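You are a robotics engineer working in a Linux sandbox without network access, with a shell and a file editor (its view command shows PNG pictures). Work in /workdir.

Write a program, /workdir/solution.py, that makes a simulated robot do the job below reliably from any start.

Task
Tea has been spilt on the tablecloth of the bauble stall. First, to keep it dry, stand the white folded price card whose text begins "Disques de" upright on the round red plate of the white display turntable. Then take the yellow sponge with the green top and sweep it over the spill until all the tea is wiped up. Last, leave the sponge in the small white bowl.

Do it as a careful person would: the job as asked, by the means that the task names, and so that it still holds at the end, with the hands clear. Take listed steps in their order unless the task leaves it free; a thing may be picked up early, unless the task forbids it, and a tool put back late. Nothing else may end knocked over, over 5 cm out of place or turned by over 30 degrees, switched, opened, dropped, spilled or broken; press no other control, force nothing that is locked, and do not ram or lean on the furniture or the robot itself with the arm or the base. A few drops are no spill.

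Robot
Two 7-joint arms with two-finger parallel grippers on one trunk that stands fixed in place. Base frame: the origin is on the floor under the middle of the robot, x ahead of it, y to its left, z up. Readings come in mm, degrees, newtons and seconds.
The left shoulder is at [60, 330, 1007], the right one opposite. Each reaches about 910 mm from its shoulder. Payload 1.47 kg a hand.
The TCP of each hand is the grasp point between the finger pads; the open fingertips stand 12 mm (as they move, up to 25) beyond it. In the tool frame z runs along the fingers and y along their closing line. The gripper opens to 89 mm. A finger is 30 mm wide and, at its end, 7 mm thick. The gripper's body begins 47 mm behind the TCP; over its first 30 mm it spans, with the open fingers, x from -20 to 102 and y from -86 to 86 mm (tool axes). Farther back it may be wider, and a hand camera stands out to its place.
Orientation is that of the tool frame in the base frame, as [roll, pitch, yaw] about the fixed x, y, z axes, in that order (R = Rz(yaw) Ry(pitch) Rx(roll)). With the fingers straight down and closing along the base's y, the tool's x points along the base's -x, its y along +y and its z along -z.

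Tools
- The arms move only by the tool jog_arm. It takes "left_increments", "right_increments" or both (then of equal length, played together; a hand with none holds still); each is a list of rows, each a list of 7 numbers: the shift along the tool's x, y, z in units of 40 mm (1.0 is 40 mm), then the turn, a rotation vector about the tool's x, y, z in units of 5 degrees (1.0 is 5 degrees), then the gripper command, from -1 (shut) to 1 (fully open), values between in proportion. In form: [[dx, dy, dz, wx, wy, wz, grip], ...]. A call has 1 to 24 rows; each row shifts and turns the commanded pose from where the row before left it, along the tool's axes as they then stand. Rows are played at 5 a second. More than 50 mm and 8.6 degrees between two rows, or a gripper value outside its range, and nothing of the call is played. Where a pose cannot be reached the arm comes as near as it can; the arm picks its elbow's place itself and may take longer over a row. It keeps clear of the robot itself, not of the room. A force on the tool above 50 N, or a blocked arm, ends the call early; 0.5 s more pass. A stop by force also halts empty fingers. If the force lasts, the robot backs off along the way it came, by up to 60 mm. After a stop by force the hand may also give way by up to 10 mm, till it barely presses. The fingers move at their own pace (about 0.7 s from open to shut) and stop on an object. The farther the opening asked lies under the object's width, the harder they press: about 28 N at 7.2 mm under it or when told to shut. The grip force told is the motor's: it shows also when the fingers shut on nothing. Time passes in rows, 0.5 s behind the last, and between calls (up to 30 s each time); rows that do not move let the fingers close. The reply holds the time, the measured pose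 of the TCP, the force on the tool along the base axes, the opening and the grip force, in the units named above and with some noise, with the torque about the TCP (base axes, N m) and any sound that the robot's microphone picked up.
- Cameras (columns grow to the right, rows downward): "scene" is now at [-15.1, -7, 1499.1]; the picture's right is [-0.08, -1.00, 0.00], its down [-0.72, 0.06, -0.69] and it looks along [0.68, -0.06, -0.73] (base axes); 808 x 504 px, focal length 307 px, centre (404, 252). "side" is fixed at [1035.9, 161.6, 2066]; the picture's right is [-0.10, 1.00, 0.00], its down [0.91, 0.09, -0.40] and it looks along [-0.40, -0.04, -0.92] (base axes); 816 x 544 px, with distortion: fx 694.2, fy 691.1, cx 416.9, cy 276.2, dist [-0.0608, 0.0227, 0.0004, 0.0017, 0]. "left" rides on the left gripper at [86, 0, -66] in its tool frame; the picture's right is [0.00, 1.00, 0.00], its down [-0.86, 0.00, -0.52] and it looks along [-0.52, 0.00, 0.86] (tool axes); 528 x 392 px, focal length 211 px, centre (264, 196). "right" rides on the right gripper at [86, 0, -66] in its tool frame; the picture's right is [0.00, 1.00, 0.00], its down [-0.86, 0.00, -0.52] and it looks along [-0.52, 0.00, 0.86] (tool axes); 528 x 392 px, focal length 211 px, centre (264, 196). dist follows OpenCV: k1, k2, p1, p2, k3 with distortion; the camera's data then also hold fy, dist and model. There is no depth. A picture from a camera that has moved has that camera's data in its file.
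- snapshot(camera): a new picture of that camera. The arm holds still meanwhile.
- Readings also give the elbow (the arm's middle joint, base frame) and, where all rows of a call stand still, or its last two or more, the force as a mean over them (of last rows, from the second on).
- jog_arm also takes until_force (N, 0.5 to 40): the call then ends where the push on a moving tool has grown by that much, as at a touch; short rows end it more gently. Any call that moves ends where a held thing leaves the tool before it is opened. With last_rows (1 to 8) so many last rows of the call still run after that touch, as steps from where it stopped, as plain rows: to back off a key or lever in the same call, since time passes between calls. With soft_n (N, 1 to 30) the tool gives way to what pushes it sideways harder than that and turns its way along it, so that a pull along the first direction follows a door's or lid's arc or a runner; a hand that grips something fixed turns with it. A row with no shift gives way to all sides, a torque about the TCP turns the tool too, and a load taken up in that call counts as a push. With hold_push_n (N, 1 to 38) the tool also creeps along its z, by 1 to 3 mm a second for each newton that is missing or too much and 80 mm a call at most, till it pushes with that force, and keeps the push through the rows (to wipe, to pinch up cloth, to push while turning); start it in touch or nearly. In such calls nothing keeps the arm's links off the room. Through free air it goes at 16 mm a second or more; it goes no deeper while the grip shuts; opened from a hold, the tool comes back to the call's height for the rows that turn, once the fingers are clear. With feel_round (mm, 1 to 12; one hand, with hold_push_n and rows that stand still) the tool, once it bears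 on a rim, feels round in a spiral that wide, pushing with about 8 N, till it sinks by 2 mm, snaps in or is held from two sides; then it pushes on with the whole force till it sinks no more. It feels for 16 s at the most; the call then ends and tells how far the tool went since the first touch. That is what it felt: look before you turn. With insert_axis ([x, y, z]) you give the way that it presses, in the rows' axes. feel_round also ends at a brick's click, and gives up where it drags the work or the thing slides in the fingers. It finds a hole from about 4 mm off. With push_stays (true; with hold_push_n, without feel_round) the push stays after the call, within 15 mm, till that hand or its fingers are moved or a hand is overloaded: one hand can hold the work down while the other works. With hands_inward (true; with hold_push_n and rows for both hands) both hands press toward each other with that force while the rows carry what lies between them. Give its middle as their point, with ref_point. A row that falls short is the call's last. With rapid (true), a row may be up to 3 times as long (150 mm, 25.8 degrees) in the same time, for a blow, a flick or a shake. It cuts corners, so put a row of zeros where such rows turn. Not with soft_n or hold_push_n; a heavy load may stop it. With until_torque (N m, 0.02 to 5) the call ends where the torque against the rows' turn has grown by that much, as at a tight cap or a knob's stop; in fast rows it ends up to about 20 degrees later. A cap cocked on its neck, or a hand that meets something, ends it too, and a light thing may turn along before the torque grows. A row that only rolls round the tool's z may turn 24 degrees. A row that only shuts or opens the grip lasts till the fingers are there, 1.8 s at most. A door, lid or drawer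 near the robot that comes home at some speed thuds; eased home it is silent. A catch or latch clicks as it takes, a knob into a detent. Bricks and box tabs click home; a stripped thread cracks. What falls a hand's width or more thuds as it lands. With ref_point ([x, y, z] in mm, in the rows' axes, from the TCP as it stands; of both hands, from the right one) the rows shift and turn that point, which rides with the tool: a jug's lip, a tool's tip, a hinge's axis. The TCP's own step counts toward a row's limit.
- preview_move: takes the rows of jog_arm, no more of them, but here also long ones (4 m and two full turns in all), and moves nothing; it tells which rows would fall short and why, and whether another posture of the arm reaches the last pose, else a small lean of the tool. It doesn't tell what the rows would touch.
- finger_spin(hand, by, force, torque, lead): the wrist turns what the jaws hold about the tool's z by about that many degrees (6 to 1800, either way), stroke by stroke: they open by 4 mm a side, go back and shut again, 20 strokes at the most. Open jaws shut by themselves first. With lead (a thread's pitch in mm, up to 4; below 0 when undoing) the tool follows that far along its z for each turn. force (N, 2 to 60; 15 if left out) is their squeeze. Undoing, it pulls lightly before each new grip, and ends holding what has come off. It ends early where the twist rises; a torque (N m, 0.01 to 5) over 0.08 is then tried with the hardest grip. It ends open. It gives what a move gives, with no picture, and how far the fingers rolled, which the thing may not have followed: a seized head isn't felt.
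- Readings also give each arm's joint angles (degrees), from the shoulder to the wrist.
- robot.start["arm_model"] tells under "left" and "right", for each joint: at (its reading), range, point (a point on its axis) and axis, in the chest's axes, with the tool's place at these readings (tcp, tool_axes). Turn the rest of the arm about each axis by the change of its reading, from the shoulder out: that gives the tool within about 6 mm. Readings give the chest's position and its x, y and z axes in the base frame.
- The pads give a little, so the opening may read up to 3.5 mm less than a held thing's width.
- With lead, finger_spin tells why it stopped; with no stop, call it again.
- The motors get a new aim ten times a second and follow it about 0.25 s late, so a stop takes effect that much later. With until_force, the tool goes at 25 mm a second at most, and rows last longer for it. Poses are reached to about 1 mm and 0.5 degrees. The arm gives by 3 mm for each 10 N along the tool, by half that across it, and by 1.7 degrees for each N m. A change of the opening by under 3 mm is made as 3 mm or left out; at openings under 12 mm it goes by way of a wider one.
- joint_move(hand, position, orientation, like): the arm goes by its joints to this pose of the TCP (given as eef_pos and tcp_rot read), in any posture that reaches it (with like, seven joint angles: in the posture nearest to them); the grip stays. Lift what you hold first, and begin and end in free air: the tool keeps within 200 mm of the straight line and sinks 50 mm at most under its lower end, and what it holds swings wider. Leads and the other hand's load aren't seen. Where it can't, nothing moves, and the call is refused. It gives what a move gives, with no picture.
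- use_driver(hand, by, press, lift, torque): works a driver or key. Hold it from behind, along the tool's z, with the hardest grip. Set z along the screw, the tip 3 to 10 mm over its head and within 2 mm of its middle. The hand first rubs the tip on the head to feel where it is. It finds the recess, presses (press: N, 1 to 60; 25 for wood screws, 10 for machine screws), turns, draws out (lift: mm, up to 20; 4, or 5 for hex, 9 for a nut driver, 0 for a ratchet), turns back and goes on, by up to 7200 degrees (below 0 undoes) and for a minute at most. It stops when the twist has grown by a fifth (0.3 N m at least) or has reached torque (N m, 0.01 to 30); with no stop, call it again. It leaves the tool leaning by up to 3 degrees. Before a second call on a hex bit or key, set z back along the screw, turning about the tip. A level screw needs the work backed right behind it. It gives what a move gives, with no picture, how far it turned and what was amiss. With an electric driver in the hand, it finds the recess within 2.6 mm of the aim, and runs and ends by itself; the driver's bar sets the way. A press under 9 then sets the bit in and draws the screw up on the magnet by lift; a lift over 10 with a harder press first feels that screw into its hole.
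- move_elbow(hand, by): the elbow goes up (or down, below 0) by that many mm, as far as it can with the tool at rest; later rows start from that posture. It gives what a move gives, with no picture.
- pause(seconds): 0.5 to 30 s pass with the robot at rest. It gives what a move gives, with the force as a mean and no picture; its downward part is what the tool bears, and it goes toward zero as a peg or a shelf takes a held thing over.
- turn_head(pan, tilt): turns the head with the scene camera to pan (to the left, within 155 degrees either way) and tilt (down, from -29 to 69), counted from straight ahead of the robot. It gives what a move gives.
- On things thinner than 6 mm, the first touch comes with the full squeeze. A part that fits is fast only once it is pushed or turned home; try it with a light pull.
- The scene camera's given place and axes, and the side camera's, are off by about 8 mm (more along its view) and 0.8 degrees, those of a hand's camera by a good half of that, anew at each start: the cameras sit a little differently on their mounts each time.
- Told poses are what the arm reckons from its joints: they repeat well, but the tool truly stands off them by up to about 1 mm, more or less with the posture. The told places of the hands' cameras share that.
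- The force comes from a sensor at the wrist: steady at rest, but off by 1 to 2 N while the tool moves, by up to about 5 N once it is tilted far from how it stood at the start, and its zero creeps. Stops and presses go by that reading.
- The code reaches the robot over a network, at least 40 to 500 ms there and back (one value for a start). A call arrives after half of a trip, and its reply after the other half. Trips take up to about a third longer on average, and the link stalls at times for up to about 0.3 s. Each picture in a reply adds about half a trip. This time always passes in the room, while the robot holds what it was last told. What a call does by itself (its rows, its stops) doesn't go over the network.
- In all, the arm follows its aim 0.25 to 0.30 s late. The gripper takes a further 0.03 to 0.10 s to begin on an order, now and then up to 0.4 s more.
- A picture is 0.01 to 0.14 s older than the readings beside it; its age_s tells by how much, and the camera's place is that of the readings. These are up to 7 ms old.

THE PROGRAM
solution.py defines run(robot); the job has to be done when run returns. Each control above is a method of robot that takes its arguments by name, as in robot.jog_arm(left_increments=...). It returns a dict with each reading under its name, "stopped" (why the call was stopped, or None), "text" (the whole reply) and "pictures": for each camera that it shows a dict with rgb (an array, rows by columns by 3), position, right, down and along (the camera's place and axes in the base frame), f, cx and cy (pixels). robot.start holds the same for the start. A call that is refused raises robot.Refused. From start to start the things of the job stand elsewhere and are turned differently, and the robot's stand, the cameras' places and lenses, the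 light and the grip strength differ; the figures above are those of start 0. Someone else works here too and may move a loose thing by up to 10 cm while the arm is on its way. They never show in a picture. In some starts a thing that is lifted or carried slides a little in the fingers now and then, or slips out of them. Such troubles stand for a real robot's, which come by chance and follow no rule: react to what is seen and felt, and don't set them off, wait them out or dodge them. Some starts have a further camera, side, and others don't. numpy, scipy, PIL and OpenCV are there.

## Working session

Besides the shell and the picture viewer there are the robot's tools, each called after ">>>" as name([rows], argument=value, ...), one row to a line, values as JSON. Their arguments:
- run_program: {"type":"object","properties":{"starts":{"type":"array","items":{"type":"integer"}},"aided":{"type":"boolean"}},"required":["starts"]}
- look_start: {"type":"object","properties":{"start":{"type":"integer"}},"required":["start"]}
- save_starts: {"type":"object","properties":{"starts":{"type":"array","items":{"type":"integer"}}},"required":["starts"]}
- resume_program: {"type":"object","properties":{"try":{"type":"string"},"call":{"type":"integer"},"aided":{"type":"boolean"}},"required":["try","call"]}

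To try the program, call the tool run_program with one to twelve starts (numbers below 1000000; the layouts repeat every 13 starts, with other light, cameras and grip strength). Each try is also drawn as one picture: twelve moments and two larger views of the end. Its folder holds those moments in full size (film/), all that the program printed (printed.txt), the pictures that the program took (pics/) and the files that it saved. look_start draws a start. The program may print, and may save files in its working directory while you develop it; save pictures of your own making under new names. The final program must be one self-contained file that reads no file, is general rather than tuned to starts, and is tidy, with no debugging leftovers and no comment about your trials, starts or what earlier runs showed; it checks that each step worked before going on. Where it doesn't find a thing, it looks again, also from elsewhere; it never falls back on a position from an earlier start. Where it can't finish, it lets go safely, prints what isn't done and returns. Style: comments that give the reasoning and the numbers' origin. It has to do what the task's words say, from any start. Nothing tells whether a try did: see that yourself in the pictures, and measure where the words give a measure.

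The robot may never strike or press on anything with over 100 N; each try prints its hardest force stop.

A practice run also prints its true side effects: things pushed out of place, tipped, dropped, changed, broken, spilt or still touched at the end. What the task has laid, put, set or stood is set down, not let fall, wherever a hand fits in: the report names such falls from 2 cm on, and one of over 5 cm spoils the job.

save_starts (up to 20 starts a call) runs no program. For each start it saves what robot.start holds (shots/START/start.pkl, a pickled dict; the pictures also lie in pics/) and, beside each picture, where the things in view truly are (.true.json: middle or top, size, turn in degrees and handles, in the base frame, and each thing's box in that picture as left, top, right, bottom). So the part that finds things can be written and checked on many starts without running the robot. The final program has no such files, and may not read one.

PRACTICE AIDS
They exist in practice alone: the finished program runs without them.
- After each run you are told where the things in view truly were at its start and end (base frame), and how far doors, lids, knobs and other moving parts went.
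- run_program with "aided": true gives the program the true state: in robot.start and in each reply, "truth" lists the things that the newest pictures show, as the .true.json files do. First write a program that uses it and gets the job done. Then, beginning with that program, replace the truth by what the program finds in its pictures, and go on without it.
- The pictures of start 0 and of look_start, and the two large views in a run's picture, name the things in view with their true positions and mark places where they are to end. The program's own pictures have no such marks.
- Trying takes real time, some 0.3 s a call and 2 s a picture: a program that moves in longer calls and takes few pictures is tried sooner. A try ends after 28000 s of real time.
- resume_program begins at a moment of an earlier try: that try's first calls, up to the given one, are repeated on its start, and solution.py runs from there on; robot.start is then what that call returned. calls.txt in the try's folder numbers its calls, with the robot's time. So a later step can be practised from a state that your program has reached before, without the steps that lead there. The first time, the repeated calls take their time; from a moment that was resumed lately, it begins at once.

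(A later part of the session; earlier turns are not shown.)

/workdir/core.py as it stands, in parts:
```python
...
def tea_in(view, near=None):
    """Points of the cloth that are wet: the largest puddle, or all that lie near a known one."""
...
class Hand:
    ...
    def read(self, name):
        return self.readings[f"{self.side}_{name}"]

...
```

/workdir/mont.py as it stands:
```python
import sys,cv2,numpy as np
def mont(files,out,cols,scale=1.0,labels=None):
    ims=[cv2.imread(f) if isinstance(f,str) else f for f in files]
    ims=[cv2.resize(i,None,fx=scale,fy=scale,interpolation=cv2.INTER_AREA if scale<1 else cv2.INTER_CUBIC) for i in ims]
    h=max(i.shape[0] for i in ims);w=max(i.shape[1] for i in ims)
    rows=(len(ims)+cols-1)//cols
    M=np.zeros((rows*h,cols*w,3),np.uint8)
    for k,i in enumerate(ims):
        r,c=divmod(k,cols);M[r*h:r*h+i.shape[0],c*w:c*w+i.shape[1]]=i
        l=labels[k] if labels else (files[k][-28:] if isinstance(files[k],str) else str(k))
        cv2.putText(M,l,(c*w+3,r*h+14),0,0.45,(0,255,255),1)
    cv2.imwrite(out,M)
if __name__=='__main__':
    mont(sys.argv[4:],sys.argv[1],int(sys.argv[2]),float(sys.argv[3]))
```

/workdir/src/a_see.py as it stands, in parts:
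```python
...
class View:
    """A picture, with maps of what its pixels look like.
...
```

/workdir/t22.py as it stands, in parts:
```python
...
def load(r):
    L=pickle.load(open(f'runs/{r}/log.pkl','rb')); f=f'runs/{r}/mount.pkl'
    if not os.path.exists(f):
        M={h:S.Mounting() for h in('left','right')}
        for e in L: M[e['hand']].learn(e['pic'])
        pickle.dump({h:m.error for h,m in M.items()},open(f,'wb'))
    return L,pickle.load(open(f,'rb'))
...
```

View /workdir/runs/030_start34/film.png

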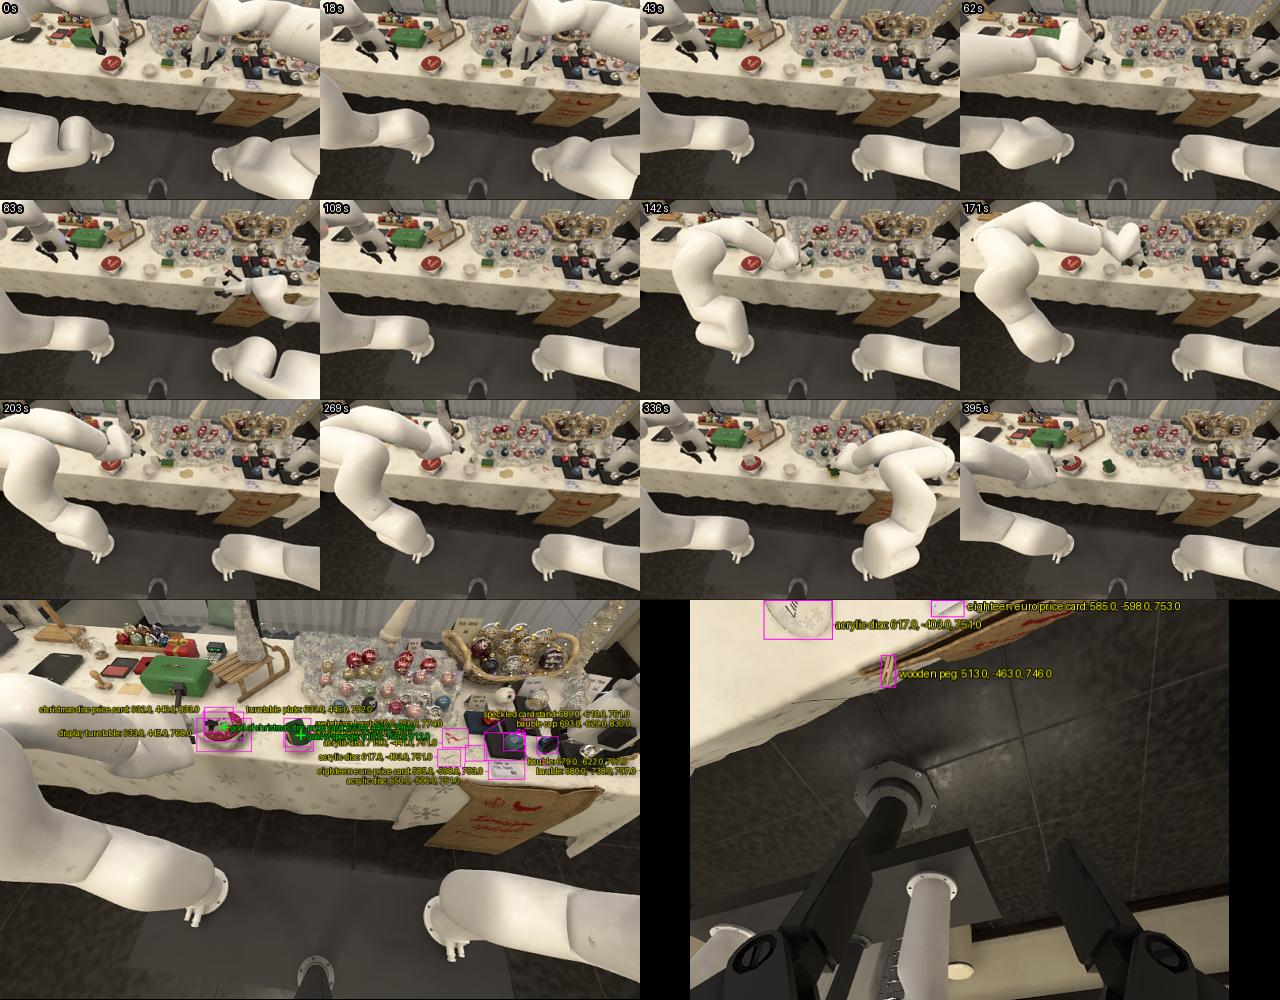

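```bash
cd /workdir && export OMP_NUM_THREADS=1 OPENBLAS_NUM_THREADS=1; cat > teapk.py <<'EOF'
import sys,re,glob,pickle,cv2,numpy as np,core as S
from mont import mont
ims=[];lab=[]
for d in sorted(glob.glob(f'runs/{sys.argv[1]}*')):
    L=pickle.load(open(d+'/log.pkl','rb')); T=open(d+'/moves.txt').read()
    tea=max((S.tea_in(S.View(e['pic'],e['mount'],89,False)) for e in L[10:14]),key=len)
    for m in re.finditer(r'pic (\d+) .*\n.*\n>> tea left',T):
        e=L[int(m[1])]; v=S.View(e['pic'],e['mount'],47,True); im=e['pic']['rgb'][...,::-1].copy()
        q=(tea-v.eye)@v.axes.T; uv=np.int32(v.centre+v.f*q[:,:2]/q[:,2:]); cv2.polylines(im,[cv2.convexHull(uv)],True,(255,0,255),1)
        ims.append(im); lab.append(d[5:])
mont(ims,'view/m1.png',3,0.9,lab)
EOF
python3 teapk.py 030
```

```text
(no output)
```

View /workdir/view/m1.png

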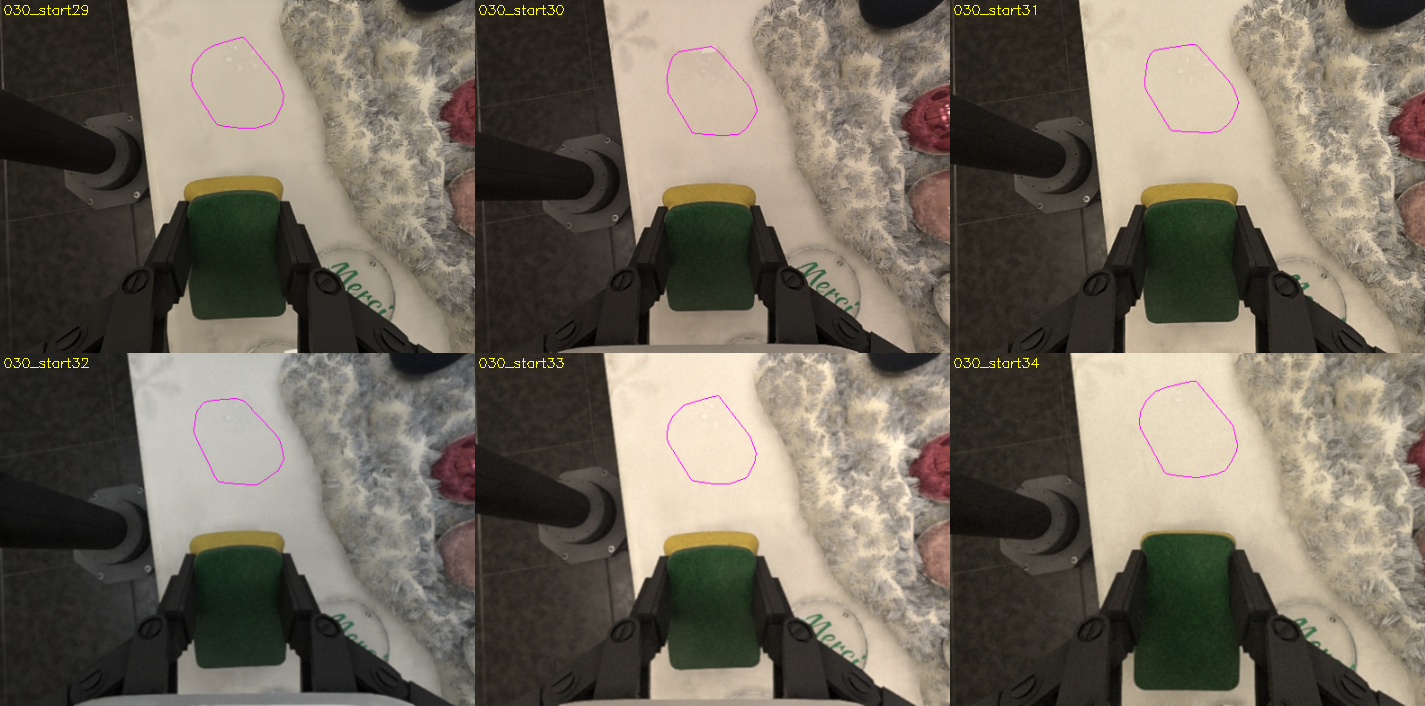

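```bash
cd /workdir && wc -l src/*.py && cat src/d_job.py
```

```text
  420 src/a_see.py
  141 src/b_map.py
  207 src/c_arm.py
  644 src/d_job.py
   60 src/z_debug.py
 1472 total


# ----------------------------------------------------------------------------------------- job

# How a thing is taken: its size, the height of the fingertips over its foot, how far ahead of its
# middle they are, and the openings for coming down around it and for holding it.
# The fingertips meet the card's leaves 35 mm under the fold, where they are 24 mm apart; 8 mm less
# presses with some 6 N, half of what would crease it.  The sponge is held across its width,
# squashed by 14 mm, and near one end: the fingers have no room to open inside the bowl, and this
# keeps them above its rim when the other end is in.
Grasp = namedtuple("Grasp", "size tips ahead open shut")
GRASP = {"card": Grasp(CARD, 39.0, 0.0, 62.0, 16.0), "sponge": Grasp(SPONGE, 10.0, 25.0, 78.0, 46.0)}
LEANS = np.arange(0.0, 46.0, 5.0)
LEANS_MOST = 62.0   # beyond this the wrist would come down on the table
HEADINGS = np.arange(-180.0, 180.0, 10.0)
BOWL_TILT, BOWL_FLOOR = 38.0, 8.0


def holding(name, foot, heading, level, tilt=0.0):
    """The hand's pose when the thing's middle is over that point and its lowest edge is as high.

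    The thing is level at the hand's lean `level`, and is now tilted by `tilt` beyond that.  The
    fingers are 30 mm wide, so a leaning one reaches lower with its corner, and farther ahead.
    """
    grasp, lean, tipped = GRASP[name], np.radians(level), np.radians(tilt)
    rise = grasp.tips + fingertip(0) * np.cos(lean) + 15 * abs(np.sin(lean))
    ahead = grasp.ahead * (1 - level / 90)
    up = rise * np.cos(tipped) + ahead * np.sin(tipped) + grasp.size[0] / 2 * abs(np.sin(tipped))
    ahead = ahead * np.cos(tipped) - (rise - grasp.size[2] / 2) * np.sin(tipped)
    offset = np.multiply.outer(up, UP) + np.asarray(ahead)[..., None] * toward(heading)
    return pose_at(foot + offset, heading, level + tilt)


def foot_of(name, pose, level):
    """The reverse of holding."""
    from_origin = holding(name, np.zeros(3), pose[..., 3], level, pose[..., 4] - level)
    return (pose - from_origin)[..., :3]


def raised(pose, by):
    return pose + np.array([0, 0, by, 0, 0])


def moved(before, now):
    return apart(before.place, now.place) > 12 or abs(wrap(before.yaw - now.yaw, 180)) > 10


class Job:
    def __init__(self, robot):
        self.robot = robot
        self.hands = {side: Hand(robot, side) for side in ("right", "left")}
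        self.stall = None
        self.tea = None

    # Looking

    def use(self, side):
        """That hand, with the other one out of its way."""
        for other in self.hands.values():
            if other.side != side:
                other.park()
        if self.hands[side].wound_up() and not self.hands[side].holds():
            self.hands[side].park()
        return self.hands[side]

    def survey(self, attempt):
        """Pictures of the whole front of the stall; each attempt has other viewpoints."""
        height, forward = ((340, 0), (400, 70), (300, -30))[attempt % 3]
        spots = (("left", 130), ("left", 430), ("right", -60), ("right", -340))
        return [self.use(side).look_down(np.array([590.0 + forward, y, TABLE]), height)
                for side, y in spots]

    def places_for(self, name, near=None, within=np.inf):
        places = self.stall.places(near, within)
        # The white sides of the bowl and of the turntable mustn't pass for the card.
        for other, found in self.stall.things.items():
            on_table = places[:, 2] == TABLE
            if other == "plate" and name != other:
                places = places[~on_table | (apart(places, found.place) > PLATE_RADIUS + 20)]
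            if other == "bowl" and name == "card":
                places = places[apart(places, found.place) > BOWL_RADIUS + 10]
        if name in ("plate", "bowl"):
            places[:, 2] = TABLE
        return places

    def spot(self, name, views, near=None, within=np.inf, leeway=0.0):
        """Enter the thing in the map if the pictures show it."""
        found = fit(views, SHAPES[name], self.places_for(name, near, within))
        if name == "sponge" and "bowl" in self.stall.things:
            places = self.places_for("bowl", self.stall.things["bowl"].place, 60)
            filled = fit(views, SHAPES["filled bowl"], places)
            if filled.score > max(found.score, SHAPES["filled bowl"].least):
                self.stall.note("bowl", filled)
                found = filled._replace(place=filled.place + BOWL_FLOOR * UP)
        if found.score < SHAPES[name].least - leeway:
            return None
        self.stall.note(name, found)
        return found

    def read_card(self, guess):
        """Look at both leaves of what may be the card; enter it in the map if the words are right."""
        for _ in range(2):   # a second time if it wasn't quite where the hand looked
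            middle = guess.place + CARD[2] / 2 * UP
            eyes = guess.place + 110 * toward(guess.yaw + np.array([90.0, -90.0])) + 220 * UP
            strains = {side: max(strain(side, viewing(side, middle, eye)) for eye in eyes)
                       for side in self.hands}
            side = min(strains, key=strains.get)
            if not np.isfinite(strains[side]):
                return False
            views = [self.use(side).look_at(middle, eye) for eye in eyes]
            found = fit(views, SHAPES["card"], self.places_for("card", guess.place, 130))
            if found.score < 0.6:
                return False
            # Other writing correlates by a third at most, the right words by twice that.
            if max(wording(view, found) for view in views) > 0.48:
                self.stall.note("card", found)
                return True
            if apart(found.place, guess.place) < 15 and abs(wrap(found.yaw - guess.yaw, 180)) < 20:
                break
            guess = found
        return False

    def search(self, name, views):
        """Spot a thing anywhere on the stall.  Other cards, labels and shadows fit the card's
        outline too, so its words are read."""
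        if name != "card":
            return bool(self.spot(name, views))
        places = self.places_for(name)
        for _ in range(3):
            guess = fit(views, SHAPES[name], places)
            if guess.score < 0.5:
                break
            if self.read_card(guess):
                return True
            places = places[apart(places, guess.place) > 60]
        return False

    def take_stock(self):
        for side in self.hands:
            self.use(side).calibrate()
        missing = ["plate", "sponge", "bowl", "card"]
        for attempt in range(3):
            views = self.survey(attempt)
            if self.stall is None:
                self.stall = Stall(views)
            missing = [name for name in missing if not self.search(name, views)]
            if self.tea is None:
                tea = max((tea_in(view) for view in views), key=len)
                if len(tea):
                    self.tea = tea
                    self.stall.note_spill(tea)
            if not missing and self.tea is not None:
                return
        raise Impossible(f"not found: {', '.join(missing) or 'the spill'}")

    def around(self, near):
        """Pictures of a place: from two sides and then, if they are asked for, from four."""
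        point, views = np.append(near[:2], TABLE + 30), []
        for eyes in ([(-45, -85), (-45, 85)], [(65, 0), (-110, 0)]):
            for x, y in eyes:
                hand = self.use("left" if near[1] > 0 else "right")
                views.append(hand.look_at(point, point + (x, y, 240)))
            yield views

    def find(self, near, *names):
        """Look for things where they should be, and then everywhere."""
        for views in self.around(near):
            names = [name for name in names if not self.spot(name, views, near, 180)]
            if not names:
                return
        for name in names:
            if name == "card" and self.right_card(views, near, 220):
                continue
            for attempt in range(3):
                surveyed = self.survey(attempt)
                if self.search(name, surveyed) or name == "card" and self.right_card(surveyed, near, 2000):
                    break
            else:
                raise Impossible(f"the {name} isn't to be seen anywhere")

    # Planning

    def effort(self, name, side, pose):
        """The cost of a pose that holds the thing, or is about to, and of the way up from it."""
        dip = clash(self.stall, self.stall.heights(name), pose, GRASP[name].open)
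        return np.maximum(strain(side, pose), strain(side, raised(pose, 50))) + dip / 10

    def easiest(self, name, side, poses):
        poses = poses.reshape(-1, 5)
        costs = self.effort(name, side, poses)
        return costs.min(), poses[costs.argmin()]

    def free_spots(self, name, near):
        """The 250 best spots for standing the thing on bare cloth, and their costs."""
        room = self.stall.room(name)[::2, ::2]
        spots, room = self.stall.points[::2, ::2][room > 0], room[room > 0]
        costs = (np.maximum(65 - room, 0) / 20) ** 2 + apart(spots, near) / 300
        best = np.argsort(costs)[:250]
        return spots[best], costs[best]

    def plan(self, name, cost_of_rest, holder):
        """Choose the hand and the grip: (side, pose of the grasp, pose of a stop or None).

        The hand must lean the same way at the grasp as at the goal, and neither arm reaches
        the whole stall.  So it may be best, or the only way, to stand the thing on bare cloth
        first, turned to suit the hand that takes it on from there.
        """
        _, place, yaw = self.stall.things[name]
        ends = np.array([0.0, 180.0])
        rest = {side: np.array([cost_of_rest(side, lean) for lean in LEANS]) for side in self.hands}
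        grasps = holding(name, place, wrap(yaw + ends)[:, None], LEANS)
        taking = {side: self.effort(name, side, grasps) for side in self.hands}
        if holder:   # then the first grip is the one that it has
            for side, costs in taking.items():
                costs[:] = np.where((LEANS == holder.level) & (side == holder.side), 0, np.inf)
        plans = []
        for side in self.hands:
            total = taking[side] + rest[side]
            plans.append((total.min(), side, grasps.reshape(-1, 5)[total.argmin()], None))

        spots, crowding = self.free_spots(name, place)
        stops = holding(name, spots[:, None, None], HEADINGS[:, None], LEANS)
        setting = {side: self.effort(name, side, stops) for side in self.hands}
        onward = np.min([(setting[side] + rest[side]).min(2) for side in self.hands], 0)
        onward = np.minimum(onward, np.roll(onward, len(HEADINGS) // 2, 1))
        for side in self.hands:
            # The 2 stands for the chances of a mishap that one more grasp brings.
            total = 2 + taking[side].min(0) + setting[side] + (onward.T + crowding).T[..., None]
            best = np.unravel_index(total.argmin(), total.shape)
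            grasp = grasps[taking[side][:, best[2]].argmin(), best[2]]
            plans.append((total.min(), side, grasp, stops[best]))
        cost, *plan = min(plans, key=lambda p: p[0])
        if not np.isfinite(cost):
            raise Impossible(f"no hand can bring the {name} where it has to go")
        return plan

    # Handling

    def holder(self):
        return next((hand for hand in self.hands.values() if hand.holds()), None)

    def grasp(self, name, side, pose):
        """Close that hand on the thing and return it, or None if the plan has to be made anew."""
        hand, before = self.use(side), self.stall.things[name]
        hand.opening = GRASP[name].open
        hand.travel(raised(pose, 55))
        # Someone may have moved it meanwhile.  From straight above, the white card shows only
        # faintly, so any doubt is settled by a proper look.
        found = fit([hand.look()], SHAPES[name], self.places_for(name, before.place, 40))
        if found.score < 0.55 or moved(before, found):
            self.find(before.place, name)
            found = self.stall.things[name]
            if moved(before, found):
                return None
            self.use(side).travel(raised(pose, 55))
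        self.stall.note(name, found)
        hand.level, heading = pose[4], pose[3] + wrap(found.yaw - pose[3], 180)
        self.close_on(hand, name, holding(name, found.place, heading, hand.level))
        return hand

    def close_on(self, hand, name, pose):
        hand.go([raised(pose, 45)])
        if hand.follow([pose], step=6, until_force=4):
            # A finger has landed on something.  If that is low, like the blanket's hem, a grip
            # from just above it still holds; the fingertips come forward by 6 mm as they close.
            if hand.pose()[2] > pose[2] + 10:
                raise Mishap(f"a finger landed on something beside the {name}")
            hand.shift(7 * UP)
        hand.grip(GRASP[name].shut, steps=5 if name == "card" else 0)
        if not hand.holds():
            raise Mishap(f"the fingers closed beside the {name}")

    def take(self, name, cost_of_rest):
        """Get the thing into a grip that suits the rest of the step; returns the hand."""
        for _ in range(6):
            holder = self.holder()
            side, pose, stop = self.plan(name, cost_of_rest, holder)
            hand = holder or self.grasp(name, side, pose)
            if hand and stop is None:
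                return hand
            if hand:
                self.carry(hand, name, stop)
                self.set_down(hand, name, stop)
        raise Mishap(f"the {name} could not be taken")

    def lengthwise(self, hand, feet, tilts, last):
        """Headings that keep the card's fold along its way, as far as the arm allows, and end
        with the last one if that is given.  A card that slips out while it goes sideways is
        thrown over by its speed and by the finger behind it; one that goes lengthwise stands."""
        run = np.gradient(feet, axis=0)[:, :2]
        across = run @ toward(HEADINGS + 90)[:, :2].T
        poses = holding("card", feet[:, None] + 45 * UP, HEADINGS, hand.level, tilts[:, None])
        costs = np.minimum(self.effort("card", hand.side, poses), 100) + (across / 3) ** 2
        # The cheapest sequence of headings, found point by point; 10 degrees of turning cost 1.
        turning = abs(HEADINGS[:, None] - HEADINGS) / 10
        total, before = abs(HEADINGS - hand.pose()[3]) / 10, []
        for cost in costs:
            before.append((total + turning).argmin(1))
            total = (total + turning).min(1) + cost
        chosen = [(total if last is None else total + abs(HEADINGS - wrap(last)) / 10).argmin()]
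        for choice in before[:0:-1]:
            chosen.insert(0, choice[chosen[0]])
< truncated lines 310-370 >
...el), pose[3]))

    def put_aside(self, hand, name):
        """Stand what the hand holds on bare cloth near by."""
        spots, crowding = self.free_spots(name, hand.pose())
        # A card that is let go up to 30 degrees off level drops on to its feet.
        tilt = np.clip(hand.level, 0, LEANS_MOST) - hand.level
        poses = holding(name, spots[:, None], HEADINGS, hand.level, tilt)
        costs = self.effort(name, hand.side, poses) + crowding[:, None]
        pose = poses.reshape(-1, 5)[costs.argmin()]
        self.carry(hand, name, pose)
        self.set_down(hand, name, pose)

    def right_card(self, views, near, within):
        """Tell whether the pictures show the card.  If it lies or leans, it is put on its feet,
        and has to be looked for anew."""
        stall = self.stall
        score, middle, turn = fit_tumbled(views, stall.places(near, within, every=2), stall.floor)
        if score > 0.6 and (apart(middle, near) > 60 or within > 300):   # then look from close by
            *_, views = self.around(middle)
            score, middle, turn = fit_tumbled(views, stall.places(middle, 60, every=2), stall.floor)
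        if score < 0.75:   # the bowl or the turntable's corner may pass for a card with up to 0.7
            return False
        foot = np.append(middle[:2], stall.floor(middle))
        if turn[2, 2] > np.cos(np.radians(7)) and abs(middle[2] - foot[2] - CARD[2] / 2) < 7:
            stall.note("card", Found(score, foot, np.degrees(np.arctan2(turn[1, 0], turn[0, 0]))))
            return True
        if abs(turn[2, 1]) > 0.55:   # over by a third of a right angle, it can't right itself
            self.roll_upright(middle, turn)
        elif turn[2, 2] > -0.3:
            self.lift_upright(middle, turn)
        else:
            raise Impossible("the card is stuck upside down")
        raise Mishap("the card had tumbled")

    def choose(self, options):
        """The hand and the pose of the cheapest of some (cost, side, pose)."""
        cost, side, pose = min(options, key=lambda option: option[0])
        if not np.isfinite(cost):
            raise Impossible("the card has tumbled out of reach")
        return self.use(side), pose

    def roll_upright(self, middle, turn):
        """A card that lies on one leaf can't be gripped, but it can be rolled back on to its feet:
        the fingertips press on the raised foot and draw it over the other one."""
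        feet = [middle + turn @ (0, y, -CARD[2] / 2) for y in (-CARD[1] / 2, CARD[1] / 2)]
        pivot, edge = sorted(feet, key=lambda foot: foot[2])
        across = np.degrees(np.arctan2(turn[0, 0], -turn[1, 0]))
        outward = toward(across) * np.sign((pivot - middle) @ toward(across))
        start = np.arctan2((edge - pivot) @ outward, (edge - pivot)[2])
        # The tips overlap the leaf by 12 of their 30 mm; from 17 mm on they would hold it down.
        angles = np.append(start, np.linspace(max(start, 0.45), 1.25, 6))[:, None]
        arc = (pivot + (CARD[1] * np.sin(angles) + 3) * outward
               + (CARD[1] * np.cos(angles) + fingertip(30)) * UP)
        hand, arc = self.choose([(strain(side, poses).max(), side, poses) for side in self.hands
                                 for poses in pose_at(arc, wrap(across + np.array([[0], [180]])), 0.0)])
        hand.opening = 30.0
        hand.travel(raised(arc[0], 30))
        if start < 0.3:   # until the edge is past the top, only friction draws it along
            hand.follow([raised(arc[0], 3)], step=5, until_force=3)
            hand.play([hand.row()] * 16, hold_push_n=3)
            if hand.pose()[2] < arc[0, 2] - 10:
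                raise Mishap("the fingers missed the card's edge")
            draw = CARD[1] * (0.3 - np.sin(start)) * tool_axes(arc[0]) @ outward
            hand.play([hand.row(draw / 24)] * 24, hold_push_n=3)
        hand.follow(arc[1:], step=2, until_force=3)
        hand.shift(60 * UP, step=15)

    def lift_upright(self, middle, turn):
        """Take a card that leans on something, or stands on its end, and stand it on bare cloth.

        The grip is toward the fold's higher end: by 12 mm or, beside the bowl or the turntable,
        by 40 mm, which keeps the fingertips above them.
        """
        along, options = np.degrees(np.arctan2(-turn[0, 1], turn[1, 1])), []
        for heading, off in product((along, wrap(along + 180)), (12, 40)):
            slope = np.arctan2(turn[:, 2] @ toward(heading), turn[2, 2])
            foot = (middle + off * turn[2, 0] * turn[:, 0]
                    - (CARD[2] * np.cos(slope) + CARD[0] * abs(np.sin(slope))) / 2 * UP)
            for level, side in product(np.degrees(slope) + np.arange(-15, 65, 5), self.hands):
                pose = holding("card", foot, heading, level, -np.degrees(slope))
                cost = self.effort("card", side, pose) + ((level - 20) / 50) ** 2 + off / 60
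                options.append((cost if -25 < level < 92 else np.inf, side, (pose, level, off)))
        hand, (pose, level, off) = self.choose(options)
        hand.opening, hand.level = GRASP["card"].open, level
        hand.travel(raised(pose, 70))
        self.close_on(hand, "card", pose)
        hand.shift(15 * UP, step=5)
        if off > 12:   # it hangs lower than a card held at its middle, so it is turned up first
            above = raised(pose, 70)
            hand.go([above, np.append(above[:4], min(level, LEANS_MOST))], step=15)
        self.put_aside(hand, "card")

    def free_hands(self, name):
        """Leave both hands empty, open and clear.  Returns where the lower one last was."""
        readings = self.robot.pause(seconds=0.5)
        for hand in self.hands.values():
            hand.readings = readings
        hand = min(self.hands.values(), key=lambda hand: hand.pose()[2])
        if hand.holds():
            try:
                self.put_aside(hand, name)
            except Mishap:
                if hand.holds():   # then it is set down right here, on whatever is there
                    hand.shift((TABLE + 25 - hand.pose()[2]) * UP, step=4, until_force=2)
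        last = hand.pose()[:3]
        hand.grip(GRASP[name].open)
        hand.shift(max(CLEAR - last[2], 0) * UP, step=20)
        return last

    def persist(self, name, step):
        """Repeat a step until it tells that it worked."""
        lost = False
        for _ in range(25):
            try:
                if lost:
                    self.find(self.free_hands(name), name)
                lost = False
                if step():
                    return
            except Mishap as mishap:
                print(f"Looking again: {mishap}"[:110])
                lost = True
        raise Impossible(f"too many mishaps with the {name}")

    def still_there(self, name, view, least):
        """Check in a picture, taken with a full hand, that a goal hasn't been moved."""
        before = self.stall.things[name].place
        found = fit([view], SHAPES[name], self.places_for(name, before, 130))
        if found.score < least:
            self.put_aside(self.holder(), "card" if name == "plate" else "sponge")
            self.find(before, name)
            return False
        self.stall.note(name, found)
        return apart(found.place, before) < 15

    # The steps

    def over_plate(self, side, lean):
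        top = self.stall.things["plate"].place + PLATE_HEIGHT * UP
        return self.easiest("card", side, holding("card", top, HEADINGS, lean))

    def card_is_on_plate(self):
        """Upright, as the fitted shape is, and with its whole foot on the plate."""
        card, plate = (self.stall.things[name].place for name in ("card", "plate"))
        return card[2] > TABLE and apart(card, plate) < PLATE_RADIUS - np.hypot(*CARD[:2]) / 2 - 7

    def stand_card(self):
        if not self.card_is_on_plate():
            hand = self.take("card", lambda side, lean: self.over_plate(side, lean)[0])
            goal = self.over_plate(hand.side, hand.level)[1]
            self.carry(hand, "card", goal, any_heading=True)
            goal[3] = hand.pose()[3]
            if not self.still_there("plate", hand.look(), 0.4):   # the hand hides a third of it
                return False
            self.set_down(hand, "card", goal)
            self.find(goal[:3], "plate", "card")
        return self.card_is_on_plate()

    def strokes(self, side, lean):
        """The best set of strokes over the tea: (cost, a pair of poses for each stroke).

        The sponge goes sideways, so that the fingers push it rather than drag it.  Each stroke
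        runs on past the tea as far as the bowl, the wares and the table's edge allow.
        """
        heights = self.stall.heights("sponge")
        taken = heights > 15
        half = np.array([SPONGE[0] / 2, SPONGE[1] / 2, 0])
        outline = half * [(u, v, 0) for u in (-1, -0.5, 0, 0.5, 1) for v in (-1, 0, 1)]
        best = np.inf, []
        for heading in HEADINGS[::2]:
            turn = turn_z(heading)
            tea = self.tea @ turn
            low, high = tea.min(0), tea.max(0)
            # The sponge's ends overhang the tea by 12 mm, and the lanes overlap by half.
            spare = max((high - low)[0] / 2 + 12 - half[0], 0)
            lanes = (low + high)[0] / 2 + np.linspace(-spare, spare, int(np.ceil(spare / 22)) + 1)
            along = np.arange(low[1] - 15, high[1] + 20, 5)
            cost, strokes, left = 0.0, [], np.ones(len(tea), bool)
            for lane in lanes:
                feet = np.array([(lane, y, TABLE) for y in along]) @ turn.T
                poses = holding("sponge", feet, heading, lean)
                strains = strain(side, poses)
                free = (np.isfinite(strains) & (self.stall.at(self.stall.inland, feet) > 20)
                        & (clash(self.stall, heights, poses, 48) < 8)
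                        & (self.stall.at(taken, feet[:, None] + outline @ turn.T).max(1) < 0.5))
                runs = ndimage.label(free)[0]
                if free.sum() < 3:
                    continue
                run = np.flatnonzero(runs == np.bincount(runs[free]).argmax())
                strokes.append(poses[run[[0, -1]]])
                cost = max(cost, strains[run].max() + 1 - len(run) / len(along))
                left &= ((abs(tea[:, 0] - lane) > half[0] - 5)
                         | (tea[:, 1] < along[run[0]] - half[1] + 8)
                         | (tea[:, 1] > along[run[-1]] + half[1] - 8))
            if strokes and left.mean() < 0.5:
                best = min(best, (cost + 20 * left.mean(), np.array(strokes)), key=lambda b: b[0])
        return best

    def in_bowl(self, side, level):
        """The best pose for the sponge in the bowl: (cost, pose).

        The sponge is longer than the bowl is wide, so it goes in with its free end down.  It then
        lies on the rim with that end against the far wall, its lowest edge 8 mm over the cloth
        and its middle 12 mm from the bowl's toward the raised end.
        """
        feet = self.stall.things["bowl"].place + BOWL_FLOOR * UP + 12 * toward(HEADINGS)
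        poses = holding("sponge", feet, HEADINGS, level, BOWL_TILT)
        costs = np.maximum(strain(side, poses), self.effort("sponge", side, raised(poses, 10)))
        # Leaning farther, the gripper's body would come down on the rim.
        return costs.min() if level + BOWL_TILT < 70 else np.inf, poses[costs.argmin()]

    def wipe(self):
        hand = self.take("sponge", lambda side, lean: (self.strokes(side, lean)[0]
                                                       + min(self.in_bowl(side, lean)[0], 4)))
        strokes = self.strokes(hand.side, hand.level)[1]
        if not len(strokes):
            raise Impossible("the rest of the tea is out of the sponge's reach")
        # Down at the stroke's end that has the most room, then there and back along each stroke.
        room = np.minimum(self.stall.distance(self.stall.heights("sponge") > 0), self.stall.inland)
        room = self.stall.at(room, foot_of("sponge", strokes, hand.level))
        first, end = np.unravel_index(room.argmax(), room.shape)
        strokes = strokes[np.argsort(abs(np.arange(len(strokes)) - first))]
        path = strokes[:, [end, 1 - end, end]].reshape(-1, 5)
        self.carry(hand, "sponge", path[0])
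        self.touch_down(hand, path[0], 3)
        for pose in raised(path[1:], hand.pose()[2] - 1.5 - path[0, 2]):
            # The tea may reach the blanket; a stroke that meets it has gone as far as it can.
            hand.follow([pose], step=5, until_force=6)
            if not hand.holds():
                raise Mishap("the sponge slipped out of the fingers")
        view = self.peek(hand, self.stall.points[self.stall.spill].mean(0), 150)
        near = self.stall.distance(self.stall.spill) < 25
        self.tea = tea_in(view, lambda points: self.stall.at(near, points) > 0.5)
        print("tea left", len(self.tea))
        return len(self.tea) < 5

    def sponge_is_in_bowl(self):
        return self.stall.things["sponge"].place[2] == TABLE + BOWL_FLOOR

    def leave_sponge(self):
        self.stall.spill[:] = False
        if not self.sponge_is_in_bowl():
            hand = self.take("sponge", lambda side, lean: self.in_bowl(side, lean)[0])
            view = self.peek(hand, self.stall.things["bowl"].place, 125)
            if not self.still_there("bowl", view, SHAPES["bowl"].least):
                return False
            goal = self.in_bowl(hand.side, hand.level)[1]
            # In on a slant, so that the low end passes well inside the rim.
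            slant = np.append(UP + 0.4 * toward(goal[3]), (0, 0))
            self.carry(hand, "sponge", goal + 55 * slant)
            hand.go([goal + 30 * slant], step=10)
            stopped = hand.follow([goal - 12 * slant], step=2, until_force=3)
            if not (stopped and hand.holds() and hand.pose()[2] < goal[2] + 15):
                raise Mishap("the sponge didn't come to rest deep in the bowl")
            hand.grip(70)
            hand.grip(89)
            hand.shift(-50 * tool_axes(goal)[2], step=15)
            self.find(goal[:3], "sponge")
        return self.sponge_is_in_bowl()

    def check_card(self):
        self.find(self.stall.things["plate"].place, "plate", "card")
        return self.stand_card()


def run(robot):
    job = Job(robot)
    steps = [("stand the card on the turntable", "card", job.stand_card),
             ("wipe up the tea", "sponge", job.wipe),
             ("leave the sponge in the bowl", "sponge", job.leave_sponge),
             ("see that the card still stands", "card", job.check_card)]
    try:
        job.take_stock()
        while steps:
            job.persist(*steps[0][1:])
            steps.pop(0)
        print("Done.")
    except (Impossible, Mishap, robot.Refused) as trouble:
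        print(f"Stopped: {trouble}. Not done: {'; '.join(step[0] for step in steps)}.")
        with suppress(Mishap, robot.Refused):
            job.free_hands(steps[0][1])
```

```bash
cd /workdir && sed -n 300,375p src/d_job.py; cat src/z_debug.py; cat build.sh
```

```text
        chosen = [(total if last is None else total + abs(HEADINGS - wrap(last)) / 10).argmin()]
        for choice in before[:0:-1]:
            chosen.insert(0, choice[chosen[0]])
        headings = HEADINGS[chosen]
        headings[:4] = hand.pose()[3]
        if last is not None:
            headings[-4:] = wrap(last)
        return ndimage.uniform_filter1d(headings, 7, mode="nearest")

    def carry(self, hand, name, goal, any_heading=False):
        """Bring what the hand holds to a goal's place and attitude, just clear of what is there."""
        start = hand.pose()
        here, there = (foot_of(name, pose, hand.level) for pose in (start, goal))

        def attitudes(feet):   # heading and tilt, changing evenly on the way
            gone = apart(feet, here) / (apart(feet, here) + apart(feet, there) + 1e-6)
            return (start[3] + gone * (wrap(goal[3]) - start[3]),
                    start[4] + gone * (goal[4] - start[4]) - hand.level)

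        headings, tilts = attitudes(self.stall.points)
        toll = strain(hand.side, holding(name, self.stall.points + 50 * UP, headings, hand.level, tilts))
        feet = self.stall.way(name, here, there, np.minimum(toll, 200))
        headings, tilts = attitudes(feet)
        headings[-1], tilts[-1] = goal[3], goal[4] - hand.level
        if name == "card":
            headings = self.lengthwise(hand, feet, tilts, None if any_heading else goal[3])
        # Up and down on ramps of 45 degrees; the hand, too, has to clear things.
        heights = self.stall.clearance(name, feet, headings)
        heights[0] = max(heights[0], here[2])
        feet[:, 2] = (heights - apart(feet[:, None], feet)).max(1)
        poses = holding(name, feet, headings, hand.level, tilts)
        for _ in range(3):
            poses[:, 2] += clash(self.stall, self.stall.heights(name), poses, hand.opening)
        hand.go(poses[:1], step=15)
        hand.go(poses, step=30, sideways=7 if name == "card" else 25)
        if not hand.holds():
            raise Mishap(f"the {name} slipped out of the fingers")

    def peek(self, hand, point, ahead):
        """A picture of a spot by the hand that holds the sponge.  The sponge hides the lower half
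        of it, so the hand stops short of the spot and leans until its camera looks down."""
        feet = point - ahead * toward(HEADINGS)
        feet[:, 2] = self.stall.clearance("sponge", feet, HEADINGS)
        poses = holding("sponge", feet, HEADINGS, hand.level, max(38 - hand.level, 0))
        costs = (self.effort("sponge", hand.side, poses)
                 + self.stall.at(self.stall.harm("sponge"), feet) / 5)
        if not np.isfinite(costs.min()):
            raise Mishap("the hand can't look there with the sponge in it")
        self.carry(hand, "sponge", poses[costs.argmin()])
        return hand.look()

    def touch_down(self, hand, pose, force):
        """Lower the hand until what it holds bears on something, at about that pose's height."""
        if hand.pose()[2] > pose[2] + 18:
            hand.go([raised(pose, 15)], step=15)
        stopped = hand.follow([raised(pose, -12)], step=2, until_force=force)
        if not stopped or not hand.holds():
            raise Mishap("nothing bore on the hand where it was lowered")

    def set_down(self, hand, name, pose):
        self.touch_down(hand, pose, 2)
        hand.grip(GRASP[name].open)
        hand.shift(55 * UP, step=20)
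        self.stall.note(name, Found(1.0, foot_of(name, pose, hand.level), pose[3]))

    def put_aside(self, hand, name):
        """Stand what the hand holds on bare cloth near by."""
        spots, crowding = self.free_spots(name, hand.pose())
        # A card that is let go up to 30 degrees off level drops on to its feet.
        tilt = np.clip(hand.level, 0, LEANS_MOST) - hand.level
        poses = holding(name, spots[:, None], HEADINGS, hand.level, tilt)
        costs = self.effort(name, hand.side, poses) + crowding[:, None]
        pose = poses.reshape(-1, 5)[costs.argmin()]
        self.carry(hand, name, pose)
        self.set_down(hand, name, pose)



# ======================= development only =======================
import pickle as _pk, traceback as _tb, time as _time
_LOG=open('moves.txt','w'); _PICS=[]; _MOUNT={}; _TR={}
_N={'card':'christmas disc price card','sponge':'sponge','bowl':'weighing bowl','plate':'turntable'}
def _log(*a): print(*a,file=_LOG,flush=True)
def _short():
    o=[]
    for k,n in _N.items():
        if n in _TR and k!='lying card':
            t=_TR[n]; o.append(f"{k[0]}{[int(v) for v in t.get('centre',t.get('top'))]}"+(f"y{t.get('yaw')}t{t.get('tilt')}" if k=='card' else ''))
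    return ' '.join(o).replace(', ',',')
class _Spy:
    def __init__(s,r): s._r=r; s.start=r.start; s.Refused=r.Refused; s.n=0
    def __getattr__(s,name):
        def call(**kw):
            r=getattr(s._r,name)(**kw); s.n+=1
            for t in r.get('truth') or []: _TR[t['name']]=t
            if name=='snapshot':
                _PICS.append(dict(n=s.n,hand=kw['camera'],pic=r['pictures'][kw['camera']],truth=dict(_TR),fits=[])); _log(s.n,'snap',kw['camera'],'pic',len(_PICS)-1,_short())
            elif name=='jog_arm':
                h='left' if 'left_increments' in kw else 'right'
                o={k:v for k,v in kw.items() if 'incr' not in k}
                _log(s.n,f"t{r['t']}",h[0],len(kw[h+'_increments']),o or '',*[str(r[h+'_'+k]).replace(' ','') for k in('eef_pos','tcp_rot','force','opening','grasp_force')],'q',str([int(v) for v in r[h+'_joint angles']]).replace(' ',''),(r['stopped'] or '')[:70],_short() if r[h+'_grasp_force']>1 or r['stopped'] else '')
            elif name=='joint_move': _log(s.n,f"t{r['t']}",name,kw['hand'],r[kw['hand']+'_joint angles'],r['stopped'])
            else: _log(s.n,name,kw)
            return r
        return call
_fit=fit
def fit(views,shape,places):
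    t0=_time.process_time(); f=_fit(views,shape,places); k=[k for k,v in SHAPES.items() if v is shape]; k=k[0] if k else 'other'; e=''
    if _N.get(k) in _TR and f.place is not None:
        t=_TR[_N[k]]; e=f"err {np.round(f.place[:2]-t.get('centre',t.get('top'))[:2],1)}"+(f" {wrap(f.yaw-t['yaw'],180):.1f}" if k=='card' else '')
    _log('   fit',k,len(views),f"{f.score:.2f}",f.place,f"{f.yaw:.1f}",e,f"{_time.process_time()-t0:.1f}s")
    if _PICS: _PICS[-1]['fits'].append((k,len(views),tuple(f)))
    return f
_look=Hand.look
def _lk(s):
    v=_look(s); _PICS[-1]['mount']=s.mounting.error.copy(); _log('   mounting',s.side,len(s.mounting.seen),len(s.mounting.pairs),s.mounting.error.round(2)); return v
Hand.look=_lk
_ft=fit_tumbled
def fit_tumbled(v,p,f):
    t0=_time.process_time(); r=_ft(v,p,f); _log('   tumbled',round(r[0],2),r[1],r[2][2].round(2),_short()[:32],round(_time.process_time()-t0),'s'); return r
_wording=wording
def wording(v,c):
    w=_wording(v,c); _log('   words',round(float(w),2)); return w
_plan=Job.plan
def _p(s,name,c,h):
    r=_plan(s,name,c,h); _log('   plan',name,r[0],np.round(r[1]),None if r[2] is None else np.round(r[2])); return r
Job.plan=_p
_run=run
_print=print
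def print(*a,**k):
    _print(*a,**k)
    if 'file' not in k: _log('>>',*a)
def run(robot):
    try: _run(_Spy(robot))
    except Exception: _print(_tb.format_exc()[-900:])
    _pk.dump(_PICS,open('log.pkl','wb'))
#!/bin/bash
cd /workdir; cat src/a_see.py src/b_map.py src/c_arm.py src/d_job.py > core.py
if [ "$1" = final ]; then cp core.py solution.py; else cat core.py src/z_debug.py $@ > solution.py; fi
python3 -m py_compile solution.py
```

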